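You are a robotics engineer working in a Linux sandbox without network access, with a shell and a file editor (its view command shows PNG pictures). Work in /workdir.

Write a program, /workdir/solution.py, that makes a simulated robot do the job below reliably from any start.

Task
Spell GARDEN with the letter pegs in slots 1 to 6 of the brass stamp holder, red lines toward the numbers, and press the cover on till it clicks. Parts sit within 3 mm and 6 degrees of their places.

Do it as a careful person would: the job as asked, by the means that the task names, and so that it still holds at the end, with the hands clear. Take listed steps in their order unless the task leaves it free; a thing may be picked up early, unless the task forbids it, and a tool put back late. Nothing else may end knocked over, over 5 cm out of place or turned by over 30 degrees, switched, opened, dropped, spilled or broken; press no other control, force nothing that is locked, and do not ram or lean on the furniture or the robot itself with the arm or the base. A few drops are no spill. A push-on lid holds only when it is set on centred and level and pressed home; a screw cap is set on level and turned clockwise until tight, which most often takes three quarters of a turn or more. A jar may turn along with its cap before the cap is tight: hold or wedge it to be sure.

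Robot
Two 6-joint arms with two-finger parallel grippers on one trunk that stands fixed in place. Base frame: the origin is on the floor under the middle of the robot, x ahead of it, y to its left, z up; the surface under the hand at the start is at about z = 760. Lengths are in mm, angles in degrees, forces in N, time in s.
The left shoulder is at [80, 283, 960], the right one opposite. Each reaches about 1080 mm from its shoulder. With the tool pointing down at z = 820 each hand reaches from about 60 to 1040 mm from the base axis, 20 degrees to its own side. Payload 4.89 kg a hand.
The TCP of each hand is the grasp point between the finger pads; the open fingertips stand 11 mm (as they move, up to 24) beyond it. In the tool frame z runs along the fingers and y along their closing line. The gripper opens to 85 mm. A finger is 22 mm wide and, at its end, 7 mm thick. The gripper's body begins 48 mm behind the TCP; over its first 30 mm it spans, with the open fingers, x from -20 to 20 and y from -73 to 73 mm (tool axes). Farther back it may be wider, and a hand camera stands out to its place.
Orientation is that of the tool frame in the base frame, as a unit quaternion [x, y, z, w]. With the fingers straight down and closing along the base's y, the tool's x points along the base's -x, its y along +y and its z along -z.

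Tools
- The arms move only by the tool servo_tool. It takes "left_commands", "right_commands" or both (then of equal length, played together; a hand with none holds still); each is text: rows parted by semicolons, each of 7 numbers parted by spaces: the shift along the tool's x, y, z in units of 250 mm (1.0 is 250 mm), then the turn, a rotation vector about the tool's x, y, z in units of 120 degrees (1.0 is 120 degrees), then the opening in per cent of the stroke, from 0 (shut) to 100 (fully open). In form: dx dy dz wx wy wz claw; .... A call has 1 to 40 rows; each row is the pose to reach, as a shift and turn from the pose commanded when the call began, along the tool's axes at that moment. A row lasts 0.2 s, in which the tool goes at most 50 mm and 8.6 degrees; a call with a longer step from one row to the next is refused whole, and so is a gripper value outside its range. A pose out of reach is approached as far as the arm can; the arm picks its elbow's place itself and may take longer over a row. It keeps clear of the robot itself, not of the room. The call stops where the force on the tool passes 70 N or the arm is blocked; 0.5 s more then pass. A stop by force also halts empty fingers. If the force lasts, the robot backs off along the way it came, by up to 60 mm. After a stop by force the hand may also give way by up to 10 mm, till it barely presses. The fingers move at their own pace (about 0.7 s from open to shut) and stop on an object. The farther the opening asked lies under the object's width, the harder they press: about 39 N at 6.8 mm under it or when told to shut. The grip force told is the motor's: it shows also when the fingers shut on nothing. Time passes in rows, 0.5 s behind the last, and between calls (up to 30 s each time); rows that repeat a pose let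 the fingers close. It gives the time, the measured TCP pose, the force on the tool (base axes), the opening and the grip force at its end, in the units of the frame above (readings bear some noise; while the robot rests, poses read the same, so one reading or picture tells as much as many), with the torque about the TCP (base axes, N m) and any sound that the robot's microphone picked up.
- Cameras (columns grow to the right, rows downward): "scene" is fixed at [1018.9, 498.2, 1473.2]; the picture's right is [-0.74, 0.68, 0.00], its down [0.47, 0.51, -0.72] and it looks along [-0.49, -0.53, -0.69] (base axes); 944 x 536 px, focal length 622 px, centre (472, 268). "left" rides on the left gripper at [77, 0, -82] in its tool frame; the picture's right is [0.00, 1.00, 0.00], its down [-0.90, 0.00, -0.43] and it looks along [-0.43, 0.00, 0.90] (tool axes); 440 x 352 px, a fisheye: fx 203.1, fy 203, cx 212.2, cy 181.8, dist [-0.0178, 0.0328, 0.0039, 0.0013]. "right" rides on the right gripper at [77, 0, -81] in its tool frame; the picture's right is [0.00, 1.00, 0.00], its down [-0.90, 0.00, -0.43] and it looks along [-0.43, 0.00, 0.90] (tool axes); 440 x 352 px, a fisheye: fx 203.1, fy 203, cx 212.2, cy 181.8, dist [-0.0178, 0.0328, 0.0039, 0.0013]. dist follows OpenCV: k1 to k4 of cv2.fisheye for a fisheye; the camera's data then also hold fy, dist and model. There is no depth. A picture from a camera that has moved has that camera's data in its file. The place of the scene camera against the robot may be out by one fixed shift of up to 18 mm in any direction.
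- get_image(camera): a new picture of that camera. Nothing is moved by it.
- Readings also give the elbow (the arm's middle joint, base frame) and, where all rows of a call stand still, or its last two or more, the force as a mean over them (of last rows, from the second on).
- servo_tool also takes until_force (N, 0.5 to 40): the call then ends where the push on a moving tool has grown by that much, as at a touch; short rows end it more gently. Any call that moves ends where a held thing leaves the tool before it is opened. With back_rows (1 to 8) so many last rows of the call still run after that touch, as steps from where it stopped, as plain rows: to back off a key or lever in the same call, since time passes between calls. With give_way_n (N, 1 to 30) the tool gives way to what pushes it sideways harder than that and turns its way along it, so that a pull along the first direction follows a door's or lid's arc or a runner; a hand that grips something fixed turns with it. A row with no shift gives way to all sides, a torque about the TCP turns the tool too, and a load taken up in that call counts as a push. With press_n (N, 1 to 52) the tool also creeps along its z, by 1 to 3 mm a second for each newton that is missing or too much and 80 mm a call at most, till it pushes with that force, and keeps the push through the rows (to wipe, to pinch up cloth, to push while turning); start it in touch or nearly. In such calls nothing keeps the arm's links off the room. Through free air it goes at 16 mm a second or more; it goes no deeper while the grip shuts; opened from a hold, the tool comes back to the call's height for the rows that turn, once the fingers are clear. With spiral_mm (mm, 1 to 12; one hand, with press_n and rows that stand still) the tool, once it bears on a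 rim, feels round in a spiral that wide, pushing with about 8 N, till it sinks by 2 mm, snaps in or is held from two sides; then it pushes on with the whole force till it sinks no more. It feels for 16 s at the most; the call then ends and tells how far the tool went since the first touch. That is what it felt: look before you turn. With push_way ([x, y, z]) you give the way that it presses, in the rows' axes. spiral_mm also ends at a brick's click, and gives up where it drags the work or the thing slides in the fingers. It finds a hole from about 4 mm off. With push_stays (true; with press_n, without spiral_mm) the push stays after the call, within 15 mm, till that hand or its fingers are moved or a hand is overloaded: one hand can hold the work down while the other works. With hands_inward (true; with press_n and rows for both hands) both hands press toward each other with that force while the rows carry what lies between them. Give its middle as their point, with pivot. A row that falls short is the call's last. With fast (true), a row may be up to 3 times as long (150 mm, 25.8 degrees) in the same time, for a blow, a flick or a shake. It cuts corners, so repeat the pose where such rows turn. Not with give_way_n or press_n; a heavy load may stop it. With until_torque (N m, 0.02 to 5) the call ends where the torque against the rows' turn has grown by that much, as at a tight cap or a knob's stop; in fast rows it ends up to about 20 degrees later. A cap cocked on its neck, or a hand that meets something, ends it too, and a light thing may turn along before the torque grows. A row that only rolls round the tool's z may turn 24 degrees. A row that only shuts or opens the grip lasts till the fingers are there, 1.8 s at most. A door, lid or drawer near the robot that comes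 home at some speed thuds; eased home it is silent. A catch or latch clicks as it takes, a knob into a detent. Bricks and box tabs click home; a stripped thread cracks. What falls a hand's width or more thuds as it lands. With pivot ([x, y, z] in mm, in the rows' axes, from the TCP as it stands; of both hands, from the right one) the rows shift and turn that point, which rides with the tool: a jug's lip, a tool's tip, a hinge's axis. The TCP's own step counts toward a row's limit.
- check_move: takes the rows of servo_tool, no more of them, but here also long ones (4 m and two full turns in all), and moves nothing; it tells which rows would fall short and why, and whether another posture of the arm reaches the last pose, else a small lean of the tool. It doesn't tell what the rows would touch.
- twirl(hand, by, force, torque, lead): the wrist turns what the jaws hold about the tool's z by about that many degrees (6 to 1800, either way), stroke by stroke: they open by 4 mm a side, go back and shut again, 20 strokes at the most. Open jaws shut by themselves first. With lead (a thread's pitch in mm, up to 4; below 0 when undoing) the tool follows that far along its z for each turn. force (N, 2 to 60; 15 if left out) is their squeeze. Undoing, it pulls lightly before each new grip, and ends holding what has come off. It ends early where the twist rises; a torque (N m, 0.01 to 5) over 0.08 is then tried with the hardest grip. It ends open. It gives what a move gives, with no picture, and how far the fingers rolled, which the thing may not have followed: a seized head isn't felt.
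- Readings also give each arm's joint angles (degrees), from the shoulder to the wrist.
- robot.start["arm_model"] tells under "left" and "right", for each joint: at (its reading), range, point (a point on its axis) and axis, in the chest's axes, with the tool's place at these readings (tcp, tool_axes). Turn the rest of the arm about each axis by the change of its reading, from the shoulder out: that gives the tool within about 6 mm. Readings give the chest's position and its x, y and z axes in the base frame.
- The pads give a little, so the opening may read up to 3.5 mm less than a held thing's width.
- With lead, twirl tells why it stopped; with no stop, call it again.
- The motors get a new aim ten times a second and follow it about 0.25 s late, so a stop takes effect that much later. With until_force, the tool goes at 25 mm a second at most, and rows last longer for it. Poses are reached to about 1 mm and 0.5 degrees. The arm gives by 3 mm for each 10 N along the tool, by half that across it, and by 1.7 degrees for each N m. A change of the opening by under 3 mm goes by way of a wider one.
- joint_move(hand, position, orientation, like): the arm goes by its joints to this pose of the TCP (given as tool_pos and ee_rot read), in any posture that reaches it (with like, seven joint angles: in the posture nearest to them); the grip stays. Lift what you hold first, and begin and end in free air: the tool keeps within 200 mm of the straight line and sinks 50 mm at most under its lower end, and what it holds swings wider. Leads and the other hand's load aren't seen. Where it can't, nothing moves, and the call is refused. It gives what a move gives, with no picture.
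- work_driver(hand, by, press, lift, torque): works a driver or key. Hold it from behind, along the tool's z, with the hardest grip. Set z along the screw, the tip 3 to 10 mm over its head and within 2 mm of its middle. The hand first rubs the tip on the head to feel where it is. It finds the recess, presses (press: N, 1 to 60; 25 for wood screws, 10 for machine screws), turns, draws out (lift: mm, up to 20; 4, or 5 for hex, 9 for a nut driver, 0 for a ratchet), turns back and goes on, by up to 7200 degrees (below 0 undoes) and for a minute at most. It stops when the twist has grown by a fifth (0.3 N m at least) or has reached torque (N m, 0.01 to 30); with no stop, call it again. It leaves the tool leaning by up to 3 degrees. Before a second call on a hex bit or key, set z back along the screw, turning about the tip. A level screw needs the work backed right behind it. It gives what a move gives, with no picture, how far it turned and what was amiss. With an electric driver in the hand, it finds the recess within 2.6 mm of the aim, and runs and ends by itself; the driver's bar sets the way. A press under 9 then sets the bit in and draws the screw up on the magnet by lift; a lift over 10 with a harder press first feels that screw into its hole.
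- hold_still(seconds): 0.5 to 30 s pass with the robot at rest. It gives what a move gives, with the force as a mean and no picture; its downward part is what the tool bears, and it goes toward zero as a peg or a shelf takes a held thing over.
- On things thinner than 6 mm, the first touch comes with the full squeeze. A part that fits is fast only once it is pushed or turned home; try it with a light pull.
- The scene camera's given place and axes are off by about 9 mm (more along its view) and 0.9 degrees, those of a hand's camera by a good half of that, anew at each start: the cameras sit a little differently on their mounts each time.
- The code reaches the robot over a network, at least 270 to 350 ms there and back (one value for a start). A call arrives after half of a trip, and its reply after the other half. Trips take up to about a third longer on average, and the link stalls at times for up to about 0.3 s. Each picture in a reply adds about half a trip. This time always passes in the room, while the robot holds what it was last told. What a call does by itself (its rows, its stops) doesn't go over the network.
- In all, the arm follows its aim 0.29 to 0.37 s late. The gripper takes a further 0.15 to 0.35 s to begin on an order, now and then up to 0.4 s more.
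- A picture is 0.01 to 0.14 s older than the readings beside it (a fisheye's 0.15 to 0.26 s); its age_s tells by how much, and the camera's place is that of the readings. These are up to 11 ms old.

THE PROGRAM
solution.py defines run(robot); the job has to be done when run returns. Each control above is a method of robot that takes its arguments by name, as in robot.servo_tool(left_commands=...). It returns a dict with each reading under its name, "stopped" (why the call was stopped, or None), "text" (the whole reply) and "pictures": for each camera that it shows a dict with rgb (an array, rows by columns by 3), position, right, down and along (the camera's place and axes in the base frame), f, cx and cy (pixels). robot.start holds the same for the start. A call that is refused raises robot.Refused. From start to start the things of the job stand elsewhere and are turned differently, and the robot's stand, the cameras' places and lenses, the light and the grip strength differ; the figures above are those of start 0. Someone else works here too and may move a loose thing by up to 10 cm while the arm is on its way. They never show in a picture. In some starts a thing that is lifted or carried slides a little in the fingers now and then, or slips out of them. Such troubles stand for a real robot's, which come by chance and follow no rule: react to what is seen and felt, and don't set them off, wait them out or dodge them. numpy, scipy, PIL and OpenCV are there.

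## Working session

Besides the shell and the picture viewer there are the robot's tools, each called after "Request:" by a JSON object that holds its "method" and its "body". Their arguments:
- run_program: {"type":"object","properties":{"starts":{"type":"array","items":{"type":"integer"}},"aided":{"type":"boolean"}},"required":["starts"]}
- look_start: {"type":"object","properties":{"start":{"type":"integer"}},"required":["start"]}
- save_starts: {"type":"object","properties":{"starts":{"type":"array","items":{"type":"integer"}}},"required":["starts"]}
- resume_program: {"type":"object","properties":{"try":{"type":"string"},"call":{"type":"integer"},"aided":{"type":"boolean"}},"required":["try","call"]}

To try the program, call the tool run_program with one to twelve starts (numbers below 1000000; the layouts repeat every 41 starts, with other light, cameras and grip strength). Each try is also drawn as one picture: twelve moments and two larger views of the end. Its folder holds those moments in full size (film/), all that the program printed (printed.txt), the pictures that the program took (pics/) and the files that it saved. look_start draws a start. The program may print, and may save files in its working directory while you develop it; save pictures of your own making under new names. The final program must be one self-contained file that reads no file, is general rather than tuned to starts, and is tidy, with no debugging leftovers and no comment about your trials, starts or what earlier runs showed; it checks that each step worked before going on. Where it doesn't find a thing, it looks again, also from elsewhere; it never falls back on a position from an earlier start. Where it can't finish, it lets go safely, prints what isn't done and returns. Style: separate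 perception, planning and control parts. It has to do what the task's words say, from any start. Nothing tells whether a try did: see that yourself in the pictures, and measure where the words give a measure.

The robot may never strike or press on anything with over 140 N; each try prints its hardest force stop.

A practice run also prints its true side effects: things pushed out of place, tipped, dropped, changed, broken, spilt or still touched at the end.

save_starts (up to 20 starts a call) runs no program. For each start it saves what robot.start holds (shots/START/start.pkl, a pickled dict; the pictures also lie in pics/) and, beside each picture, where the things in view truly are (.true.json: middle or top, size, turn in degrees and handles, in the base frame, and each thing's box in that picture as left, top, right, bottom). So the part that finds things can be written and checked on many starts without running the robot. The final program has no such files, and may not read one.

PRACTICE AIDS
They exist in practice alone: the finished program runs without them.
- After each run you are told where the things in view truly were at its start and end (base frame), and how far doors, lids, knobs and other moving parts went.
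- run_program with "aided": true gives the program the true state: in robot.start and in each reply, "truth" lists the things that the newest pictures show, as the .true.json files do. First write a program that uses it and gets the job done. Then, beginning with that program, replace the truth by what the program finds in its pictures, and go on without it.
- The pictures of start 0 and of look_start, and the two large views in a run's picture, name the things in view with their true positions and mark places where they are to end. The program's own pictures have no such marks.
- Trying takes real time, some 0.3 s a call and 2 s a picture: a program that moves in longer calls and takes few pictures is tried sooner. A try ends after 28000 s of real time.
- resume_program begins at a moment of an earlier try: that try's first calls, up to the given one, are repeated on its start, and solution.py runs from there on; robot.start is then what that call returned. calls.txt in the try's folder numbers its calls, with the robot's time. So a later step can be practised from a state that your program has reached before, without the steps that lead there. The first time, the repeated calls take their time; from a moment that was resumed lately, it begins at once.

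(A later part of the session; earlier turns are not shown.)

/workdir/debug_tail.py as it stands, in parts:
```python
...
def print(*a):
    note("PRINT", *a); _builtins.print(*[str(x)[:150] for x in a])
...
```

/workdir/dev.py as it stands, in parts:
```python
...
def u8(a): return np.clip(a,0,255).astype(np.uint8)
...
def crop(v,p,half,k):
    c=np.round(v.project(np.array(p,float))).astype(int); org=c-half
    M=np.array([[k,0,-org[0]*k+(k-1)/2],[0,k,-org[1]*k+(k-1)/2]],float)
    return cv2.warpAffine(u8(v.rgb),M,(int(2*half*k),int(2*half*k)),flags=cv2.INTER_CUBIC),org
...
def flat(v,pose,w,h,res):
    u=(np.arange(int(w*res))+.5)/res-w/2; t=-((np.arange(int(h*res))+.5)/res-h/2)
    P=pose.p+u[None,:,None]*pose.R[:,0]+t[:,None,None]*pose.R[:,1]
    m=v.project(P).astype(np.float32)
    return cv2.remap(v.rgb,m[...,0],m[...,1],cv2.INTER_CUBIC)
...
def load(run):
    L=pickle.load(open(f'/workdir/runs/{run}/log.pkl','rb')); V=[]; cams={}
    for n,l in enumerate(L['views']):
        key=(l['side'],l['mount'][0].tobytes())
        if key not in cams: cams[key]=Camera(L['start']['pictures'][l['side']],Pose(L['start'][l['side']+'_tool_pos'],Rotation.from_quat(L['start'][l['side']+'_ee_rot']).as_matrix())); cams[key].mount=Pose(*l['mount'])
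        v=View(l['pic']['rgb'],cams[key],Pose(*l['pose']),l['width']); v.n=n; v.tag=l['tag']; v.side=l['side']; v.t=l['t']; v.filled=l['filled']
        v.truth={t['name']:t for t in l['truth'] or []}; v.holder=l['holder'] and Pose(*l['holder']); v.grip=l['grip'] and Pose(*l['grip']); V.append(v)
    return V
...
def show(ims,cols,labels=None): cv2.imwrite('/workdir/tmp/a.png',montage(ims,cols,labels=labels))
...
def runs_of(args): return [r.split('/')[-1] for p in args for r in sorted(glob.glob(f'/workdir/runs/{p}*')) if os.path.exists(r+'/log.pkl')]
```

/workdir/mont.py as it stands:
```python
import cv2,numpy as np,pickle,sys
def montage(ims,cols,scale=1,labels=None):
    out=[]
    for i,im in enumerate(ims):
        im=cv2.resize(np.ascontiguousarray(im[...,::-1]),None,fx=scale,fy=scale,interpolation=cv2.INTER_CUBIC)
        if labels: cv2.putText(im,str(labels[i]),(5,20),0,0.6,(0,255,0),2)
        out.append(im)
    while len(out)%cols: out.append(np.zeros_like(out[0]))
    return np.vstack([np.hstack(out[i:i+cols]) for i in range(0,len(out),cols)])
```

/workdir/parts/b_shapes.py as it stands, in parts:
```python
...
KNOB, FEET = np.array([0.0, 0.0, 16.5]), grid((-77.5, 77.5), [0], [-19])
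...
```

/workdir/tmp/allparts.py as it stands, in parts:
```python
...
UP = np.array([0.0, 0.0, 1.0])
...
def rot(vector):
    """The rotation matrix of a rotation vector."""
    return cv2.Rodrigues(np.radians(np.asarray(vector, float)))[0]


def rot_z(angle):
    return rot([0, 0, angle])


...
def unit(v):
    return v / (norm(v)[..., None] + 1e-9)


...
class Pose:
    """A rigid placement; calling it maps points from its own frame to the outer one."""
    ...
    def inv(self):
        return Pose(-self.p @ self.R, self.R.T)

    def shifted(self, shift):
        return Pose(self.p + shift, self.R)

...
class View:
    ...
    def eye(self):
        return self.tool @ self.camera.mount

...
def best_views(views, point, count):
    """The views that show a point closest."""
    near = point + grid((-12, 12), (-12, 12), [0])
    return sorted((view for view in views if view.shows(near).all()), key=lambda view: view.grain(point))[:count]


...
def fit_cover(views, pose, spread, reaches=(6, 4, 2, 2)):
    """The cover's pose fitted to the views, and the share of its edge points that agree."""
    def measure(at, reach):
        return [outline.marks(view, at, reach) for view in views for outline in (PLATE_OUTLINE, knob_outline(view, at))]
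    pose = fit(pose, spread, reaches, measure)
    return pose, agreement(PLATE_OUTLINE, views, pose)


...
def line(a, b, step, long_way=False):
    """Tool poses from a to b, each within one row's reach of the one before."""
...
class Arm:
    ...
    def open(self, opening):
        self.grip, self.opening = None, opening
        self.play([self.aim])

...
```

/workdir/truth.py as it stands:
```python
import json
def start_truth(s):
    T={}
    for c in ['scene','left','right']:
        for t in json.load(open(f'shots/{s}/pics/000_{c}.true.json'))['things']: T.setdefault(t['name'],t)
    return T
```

```bash
cd /workdir; f(){ sed 's/  */ /g' runs/021_start$1/notes.txt | sed -n '/FAULT/,$p' | grep -v "letters_seated\|find_holder\|Peg(\|survey/over\| \. " | cut -c1-160; }; f 29 | head -75; echo; f 46 | head -75
```

```text
 156.9 FAULT: letting go at [ 698.5 -146. 882.4]
 158.5 TRUE letter r peg [607.0, -223.0, 778.0] yaw 54.0 tilt 90 [768.0, 789.0]
 158.5 PRINT set_cover: the right hand lost what it held (on purpose)
 158.5 > search_around [[ 698.5 -146.3 882.5]]
 162.0 view29 right search_around/overviews/look [ 689.2 -209.5 926.3]
 164.5 view30 right search_around/overviews/look [ 808.2 -149.1 927.2]
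 167.1 view31 right search_around/overviews/look [689.2 -88.6 926.8]
 167.1 < find_cover <[ 682.52 -219.27 806.44] yaw 153.7 z[ 0.37 0.82 -0.43]> cpu 4.3
 167.1 > set_cover []
 167.1 > examine_cover []
 175.9 view32 right set_cover/examine_cover/look [ 707.7 -215.5 887.6]
 179.6 view33 right set_cover/examine_cover/look [ 678.1 -233. 907. ]
 183.4 view34 right set_cover/examine_cover/look [ 673.5 -194.9 886.9]
 183.4 < find_cover <[ 682.86 -215.08 785.3 ] yaw 153.7 z[0.35 0.62 0.7 ]> cpu 4.0
 183.4 > pick_cover [Pickup(right w24 open 36 cost 2.3 <[ 0. 12.82 29.32] yaw -90.0 z[-0. -0.71 -0.71]>)]
 197.1 view35 right persist/set_cover/pick_cover [ 690.5 -205. 843.9]
 197.1 > take [right <[ 689.35 -205.35 814.47] yaw 63.9 z[-0.05 0.02 -1. ]>]
 202.8 TRUE clear cover [684.0, -214.0, 787.0] yaw 154.0 tilt 47 [753.0, 821.0]
 202.8 < pick_cover right cpu 0.1
 202.8 > put_down [right]
 207.8 TRUE clear cover [600.0, -440.0, 847.0] yaw 124.0 tilt 1 [821.0, 872.0]
 212.8 TRUE clear cover [600.0, -440.0, 785.0] yaw 124.0 tilt 1 [760.0, 811.0]
 214.4 TRUE clear cover [600.0, -441.0, 785.0] yaw 124.0 tilt 0 [760.0, 810.0]
 216.3 > examine_cover []
 224.2 view36 right set_cover/examine_cover/look [ 625.2 -448.7 863.7]
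 228.6 view37 right set_cover/examine_cover/look [ 588.9 -450.1 883.3]
 232.7 view38 right set_cover/examine_cover/look [ 604.8 -414.2 863. ]
 232.7 < find_cover <[ 599.84 -440.43 782.89] yaw 123.7 z[ 0. -0. 1.]> cpu 3.7
 232.7 > pick_cover [Pickup(right w24 open 36 cost 1.9 <[ 0. 0. 31.13] yaw 90.0 z[ 0. 0. -1.]>)]
 241.1 view39 right persist/set_cover/pick_cover [ 599.5 -440.7 842.4]
 241.1 > take [right <[ 599.81 -440.66 814.28] yaw -146.2 z[-0. 0. -1.]>]
 246.4 < pick_cover right cpu 0.1
 246.4 > press_on [right <[ 0. 0. 24.] yaw 180.0 z[0. 0. 1.]>]
 249.3 TRUE clear cover [600.0, -440.0, 825.0] yaw 124.0 tilt 0 [800.0, 850.0]
 252.9 TRUE clear cover [599.0, -441.0, 825.0] yaw 124.0 tilt 40 [794.0, 855.0]
 252.9 FAULT: letting go at [ 583.4 -452. 847. ]
 254.4 TRUE clear cover [626.0, -425.0, 778.0] yaw 122.0 tilt 63 [752.0, 805.0]
 254.4 PRINT set_cover: the right hand lost what it held (on purpose)
 254.4 > search_around [[ 583.3 -452. 847.1]]
 258.4 view40 right search_around/overviews/look [ 573.3 -513.8 926.9]
 260.9 view41 right search_around/overviews/look [ 693.3 -453.4 925.7]
 263.4 view42 right search_around/overviews/look [ 572.8 -394. 927.8]
 263.4 < find_cover <[ 621.43 -427. 767.09] yaw 122.4 z[ 0.83 0.53 -0.16]> cpu 4.4
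 263.4 < find_pegs [] cpu 0.2
 263.4 > set_cover []
 263.4 > examine_cover []
 271.9 view43 right set_cover/examine_cover/look [ 645.3 -436.8 848.7]
 276.8 view44 right set_cover/examine_cover/look [ 609.4 -436. 867.9]
 281.7 view45 right set_cover/examine_cover/look [ 626.1 -401.9 847.9]
 281.7 < find_cover <[ 619.91 -432.42 804.97] yaw 122.4 z[ 0.84 0.54 -0. ]> cpu 4.1
 281.7 PRINT set_cover: the cover lies where no hand can take it
 281.7 > set_cover []
 281.7 > examine_cover []
 292.8 view46 right set_cover/examine_cover/look [ 647.2 -429.6 844.1]
 297.7 view47 right set_cover/examine_cover/look [ 610.8 -429.9 863.3]
 302.6 view48 right set_cover/examine_cover/look [ 628.2 -394.9 843.4]
 302.6 < find_cover <[ 620.57 -427.97 793.72] yaw 122.5 z[ 0.84 0.54 -0.09]> cpu 4.0
 302.6 > pick_cover [Pickup(right w13 open 25 cost 7.7 <[ 77.5 16.9 -23.53] yaw -90.0 z[-0. -0.97 0.26]>)]
 311.6 view49 right persist/set_cover/pick_cover [ 561.1 -365.5 844.7]
 311.6 PRINT set_cover: the cover is not as it was seen
 311.6 > set_cover []
 311.6 > examine_cover []
 316.4 view50 right set_cover/examine_cover/look [ 645.1 -428.3 843.2]
 321.3 view51 right set_cover/examine_cover/look [ 609.6 -427. 863.6]
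 326.2 view52 right set_cover/examine_cover/look [ 626.3 -392.9 843.3]
 326.2 < find_cover <[ 620.81 -427.87 792.49] yaw 122.5 z[ 0.84 0.54 -0.09]> cpu 4.5
 326.2 > pick_cover [Pickup(right w13 open 25 cost 8.0 <[ 77.5 16.9 -23.53] yaw 90.0 z[-0. -0.97 0.26]>)]
 341.0 view53 right persist/set_cover/pick_cover [ 560.7 -369.5 844.8]
 341.0 PRINT set_cover: the cover is not as it was seen
 341.0 > set_cover []
 341.0 > examine_cover []
 348.7 view54 right set_cover/examine_cover/look [ 647.3 -428.6 843.2]
 353.6 view55 right set_cover/examine_cover/look [ 610.8 -429.7 862.8]
 358.5 view56 right set_cover/examine_cover/look [ 627.7 -395.4 843. ]
 358.5 < find_cover <[ 623.46 -421.91 762.77] yaw 122.3 z[ 0.83 0.53 -0.2 ]> cpu 4.2

 159.8 FAULT: letting go at [ 644.8 -103.5 883.2]
 161.1 PRINT set_cover: the right hand lost what it held (on purpose)
 161.1 > search_around [[ 644.7 -103.6 883.3]]
 163.3 view29 right search_around/overviews/look [ 640.3 -167.9 911. ]
 165.8 view30 right search_around/overviews/look [ 761.5 -109.3 909.5]
 168.3 view31 right search_around/overviews/look [640.5 -49.1 909.8]
 168.3 < find_cover None cpu 4.4
 168.3 > set_cover []
 168.3 > examine_cover []
 168.3 > survey [{'left': [(700, -20), (560, 150), (850, 150), (700, 350), (560, 540), (780, 560)], 'right': [(560, -40), (850, -40), (700, -240), (560, -460), 
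 217.4 < find_cover None cpu 14.0
 217.4 > survey [{'left': [(805, 60), (615, 60), (615, 250), (805, 250), (805, 440), (615, 440)], 'right': [(805, -130), (615, -130), (615, -340), (805, -340)]}
 289.4 < find_cover None cpu 12.6
 289.4 PRINT set_cover: the cover is not to be seen
 289.4 > set_cover []
 289.4 > examine_cover []
 289.4 > survey [{'left': [(700, -20), (560, 150), (850, 150), (700, 350), (560, 540), (780, 560)], 'right': [(560, -40), (850, -40), (700, -240), (560, -460), 
 361.9 TRUE ink pad lid [1100.0, -350.0, 775.0] yaw -82.0 tilt 0 [768.0, 781.0]
 361.9 < find_cover <[ 644.41 -156.17 787.62] yaw 108.2 z[-0.01 0.04 1. ]> cpu 14.2
 392.4 TRUE ink pad lid [864.0, -228.0, 766.0] yaw -4.0 tilt 0 [760.0, 773.0]
 392.4 view64 right set_cover/examine_cover/look [ 668.6 -179.2 852.8]
 397.3 view65 right set_cover/examine_cover/look [ 640.1 -163.8 873.6]
 402.0 view66 right set_cover/examine_cover/look [ 661.2 -131. 851.7]
 402.0 < find_cover <[ 643.77 -159.53 795.78] yaw 108.9 z[ 0.68 0.23 -0.7 ]> cpu 4.2
 402.0 > pick_cover [Pickup(right w24 open 36 cost 3.4 <[ 0. 18.13 16.5 ] yaw 90.0 z[-0. -1. -0.]>)]
 412.6 view67 right persist/set_cover/pick_cover [ 710.3 -136.7 844.2]
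 412.6 PRINT set_cover: the cover is not as it was seen
 412.6 > set_cover []
 412.6 > examine_cover []
 418.2 view68 right set_cover/examine_cover/look [ 668.8 -179.8 860.1]
 422.5 view69 right set_cover/examine_cover/look [ 639.9 -166.2 882. ]
 426.6 view70 right set_cover/examine_cover/look [ 660.6 -131.6 859.8]
 426.6 < find_cover <[ 645.26 -155.88 786.43] yaw 108.9 z[-0.01 0.04 1. ]> cpu 4.5
 426.6 > search_around [[ 643.76 -159.51 795.86]]
 435.5 view71 right search_around/overviews/look [ 638.7 -226.3 909.6]
 438.0 view72 right search_around/overviews/look [ 758.8 -166.1 910.5]
 440.5 view73 right search_around/overviews/look [ 637.6 -107.5 910.7]
 440.5 < find_cover None cpu 4.4
 440.5 > survey [{'left': [(700, -20), (560, 150), (850, 150), (700, 350), (560, 540), (780, 560)], 'right': [(560, -40), (850, -40), (700, -240), (560, -460), 
 492.5 < find_cover None cpu 13.3
 492.5 > survey [{'left': [(805, 60), (615, 60), (615, 250), (805, 250), (805, 440), (615, 440)], 'right': [(805, -130), (615, -130), (615, -340), (805, -340)]}
 550.0 < find_cover <[ 644.41 -155.52 787.57] yaw 108.7 z[-0.02 0.05 1. ]> cpu 14.2
 578.6 view95 right set_cover/examine_cover/look [ 665. -177.9 852.4]
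 583.5 view96 right set_cover/examine_cover/look [ 643. -164.8 873.5]
 588.2 view97 right set_cover/examine_cover/look [ 660.2 -129.6 852.3]
 588.2 < find_cover <[ 645. -156.05 786.94] yaw 108.8 z[-0.01 0.04 1. ]> cpu 4.5
 588.2 > search_around [[ 644.41 -155.52 787.57]]
 597.4 view98 right search_around/overviews/look [ 641. -223.3 910.6]
 599.9 view99 right search_around/overviews/look [ 762.8 -163. 913.2]
 602.6 view100 right search_around/overviews/look [637.8 -99.4 910.2]
 602.6 < find_cover None cpu 4.4
 602.6 PRINT set_cover: the cover is not to be seen
 602.6 > set_cover []
 602.6 > examine_cover []
 602.6 > survey [{'left': [(700, -20), (560, 150), (850, 150), (700, 350), (560, 540), (780, 560)], 'right': [(560, -40), (850, -40), (700, -240), (560, -460), 
 660.4 TRUE ink pad lid [1100.0, -350.0, 775.0] yaw -82.0 tilt 0 [768.0, 781.0]
 660.4 < find_cover <[ 644.73 -155.88 788.96] yaw 108.6 z[-0.02 0.05 1. ]> cpu 12.5
 684.5 TRUE ink pad lid [864.0, -228.0, 766.0] yaw -4.0 tilt 0 [760.0, 773.0]
 684.5 view112 right set_cover/examine_cover/look [ 671.1 -175. 851.2]
 689.4 view113 right set_cover/examine_cover/look [ 641.8 -164.7 875.2]
 694.0 view114 right set_cover/examine_cover/look [ 661.9 -128.3 853.1]
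 694.0 < find_cover <[ 644.75 -156.15 787.47] yaw 108.6 z[-0.01 0.04 1. ]> cpu 3.5
 694.0 > pick_cover [Pickup(right w24 open 36 cost 2.3 <[ 0. 0. 31.13] yaw 90.0 z[ 0. 0. -1.]>)]
 702.5 view115 right persist/set_cover/pick_cover [ 645. -155.5 844.5]
 702.5 > take [right <[ 645.31 -154.14 818.33] yaw -160.9 z[ 0.02 -0.05 -1. ]>]
 707.5 < pick_cover right cpu 0.1
 707.5 > press_on [right <[ 0. 0. 24.] yaw 0.0 z[0. 0. 1.]>]
 710.3 TRUE clear cover [643.0, -155.0, 830.0] yaw 108.0 tilt 3 [800.0, 860.0]
 713.8 TRUE clear cover [645.0, -156.0, 827.0] yaw 108.0 tilt 39 [793.0, 861.0]
 713.8 FAULT: letting go at [ 627. -160.5 850.9]
 715.4 TRUE letter r peg [608.0, -157.0, 786.0] yaw -145.0 tilt 0 [768.0, 805.0]
 715.4 TRUE clear cover [643.0, -154.0, 789.0] yaw 106.0 tilt 4 [759.0, 820.0]
 715.4 PRINT set_cover: the right hand lost what it held (on purpose)
 715.4 > search_around [[ 627. -160.5 851. ]]
 719.1 TRUE clear cover [645.0, -154.0, 789.0] yaw 106.0 tilt 3 [760.0, 819.0]
```

```bash
cd /workdir && python - <<'E'
from dev import *
ims=[];lab=[]
V=load('021_start46')
for n in (29,31,64,65,66,67):
    v=V[n]; im,o=crop(v,[645,-156,787],130,2.4); ims.append(im); lab.append(str(n))
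V=load('021_start29')
for n in (43,44,45):
    v=V[n]; im,o=crop(v,[626,-425,778],130,2.4); ims.append(im); lab.append(str(n))
show(ims,3,lab)
E
```

```text
(no output)
```

View /workdir/tmp/a.png

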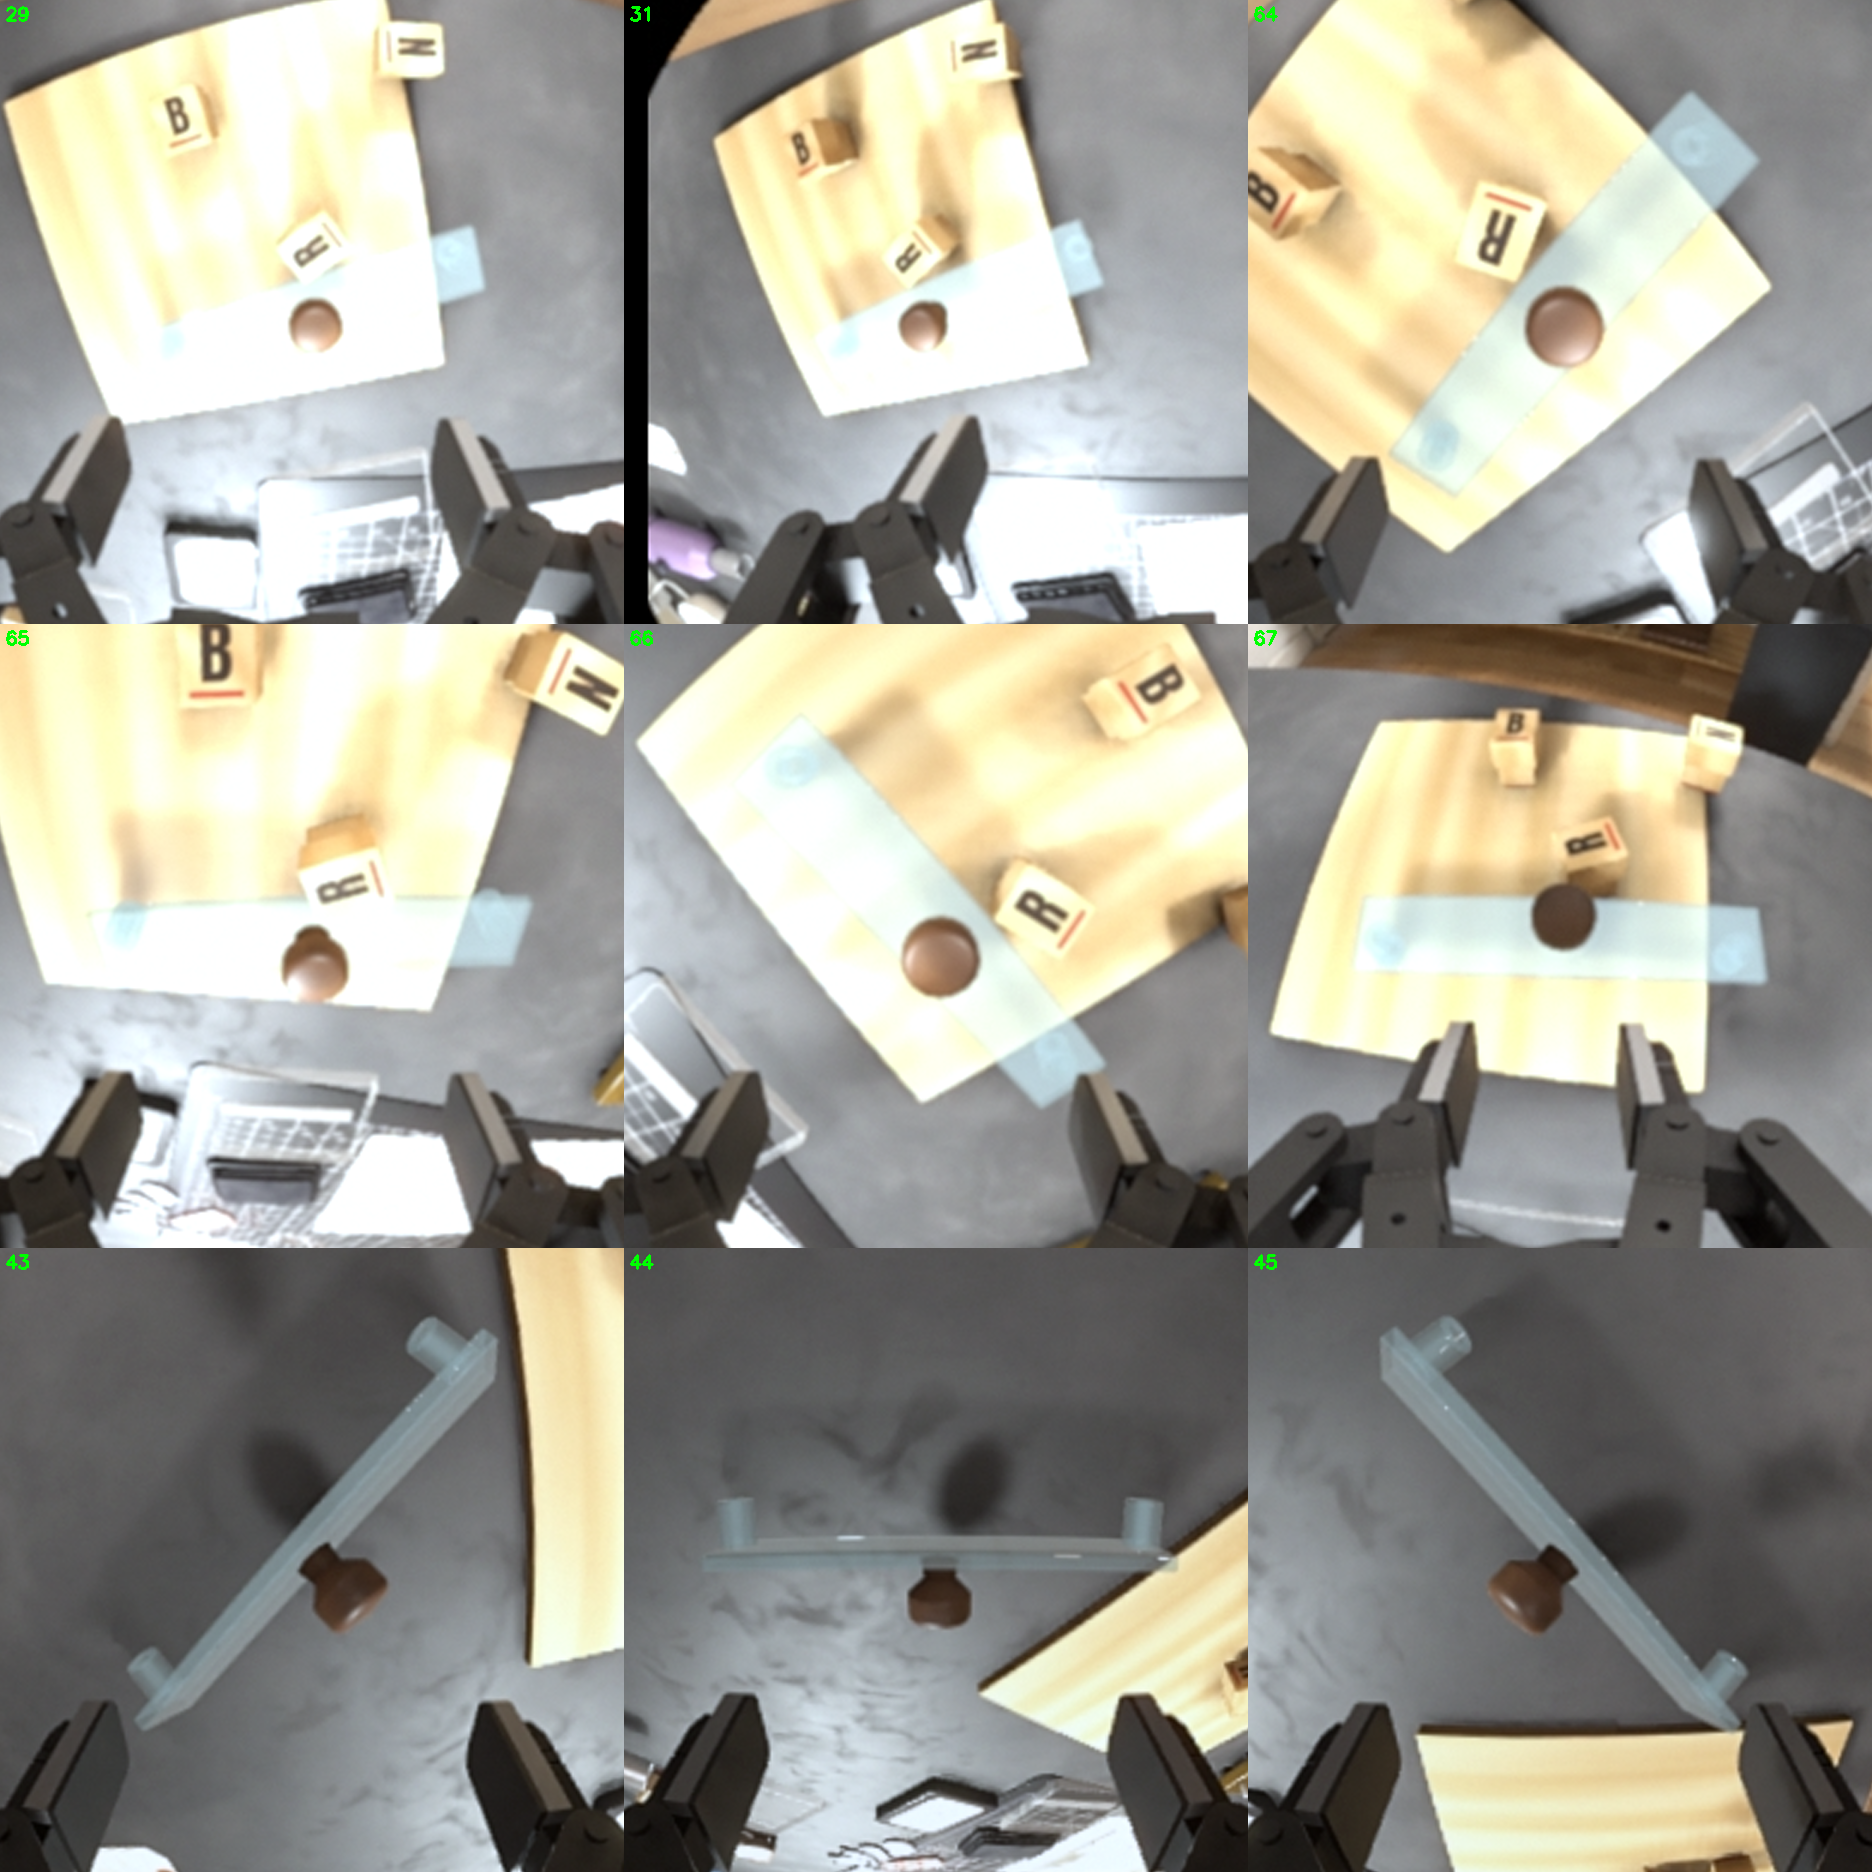

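```bash
cd /workdir && cat > t48.py <<'E'
"""collect groups of views that show the cover at rest, with its truth"""
from dev import *
os.makedirs('tmp/cg',exist_ok=True); k=0
for run in runs_of(['013','014','015','016','017','019','020','021']):
    V=load(run); groups=[]
    for v in V:
        kind='first' if 'first_survey/overviews' in v.tag else 'around' if 'search_around' in v.tag else 'survey' if '/survey/' in v.tag else 'exam' if 'examine_cover/look' in v.tag else None
        if not kind: continue
        if groups and groups[-1][0]==kind and (groups[-1][1][-1].n==v.n-1 or kind=='first') and len(groups[-1][1])<(3 if kind in('exam','around') else 11): groups[-1][1].append(v)
        else: groups.append((kind,[v]))
    seen={}; last=None
    for kind,W in groups:
        prev=[v.truth['clear cover'] for v in V[:W[-1].n+1] if 'clear cover' in v.truth]
        now=[v.truth['clear cover'] for v in W if 'clear cover' in v.truth]
        nxt=[v.truth['clear cover'] for v in V[W[-1].n:] if 'clear cover' in v.truth]
        t=now[-1] if now else (nxt[0] if nxt and run=='021_start46' else None)
        if not t: continue
        if not best_views(W,np.array(t['centre'],float),1): continue
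        key=(kind,tuple(np.round(np.array(t['centre'])/8)),round(t['tilt']/8))
        seen[key]=seen.get(key,0)+1
        if seen[key]>(3 if run.startswith('021') else 1): continue
        pickle.dump((run,kind,W[0].n,t,[(v.rgb.astype(np.uint8),v.side,v.tool,v.gripper) for v in W],{v.side:v.camera for v in W}),open('tmp/cg/%03d.pkl'%k,'wb')); k+=1
print(k)
E
python t48.py; du -sh tmp/cg
```

```text
161
1.2G	tmp/cg
```

```bash
cd /workdir && python - <<'E'
from dev import *
V=load('021_start29'); W=[V[n] for n in (43,44,45)]
p=Pose([626,-425,777],rot_z(122)@rot([63,0,0]))
p,share=fit_cover(W,p,[3,3,1,1,1,2]); print(p.p,p.R[:,2],share)
ims=[]
for v in W:
    s=unit(p.inv()(v.eye.p)-KNOB); print(s)
    side=unit(np.cross(s,UP)); pl=Pose(p(KNOB*0),p.R@np.c_[side,UP,np.cross(side,UP)])
    im=u8(flat(v,pl.shifted(p.R[:,2]*14),40,40,16)*1.6)
    for z in range(-5,35,5): cv2.line(im,(0,int((20-(z-14))*16)),(640,int((20-(z-14))*16)),(0,255,0),1); cv2.putText(im,str(z),(2,int((20-(z-14))*16)),0,.6,(0,255,0))
    for x in (-12,-6,0,6,12): cv2.line(im,(320+x*16,0),(320+x*16,640),(0,255,255),1)
    ims.append(im)
show(ims,3)
E
```

```text
[ 624.07 -425.74  779.38] [0.74 0.46 0.49] 0.7898305084745763
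[0.24 0.96 0.16]
[ 0.    0.96 -0.27]
[-0.24  0.96  0.17]
```

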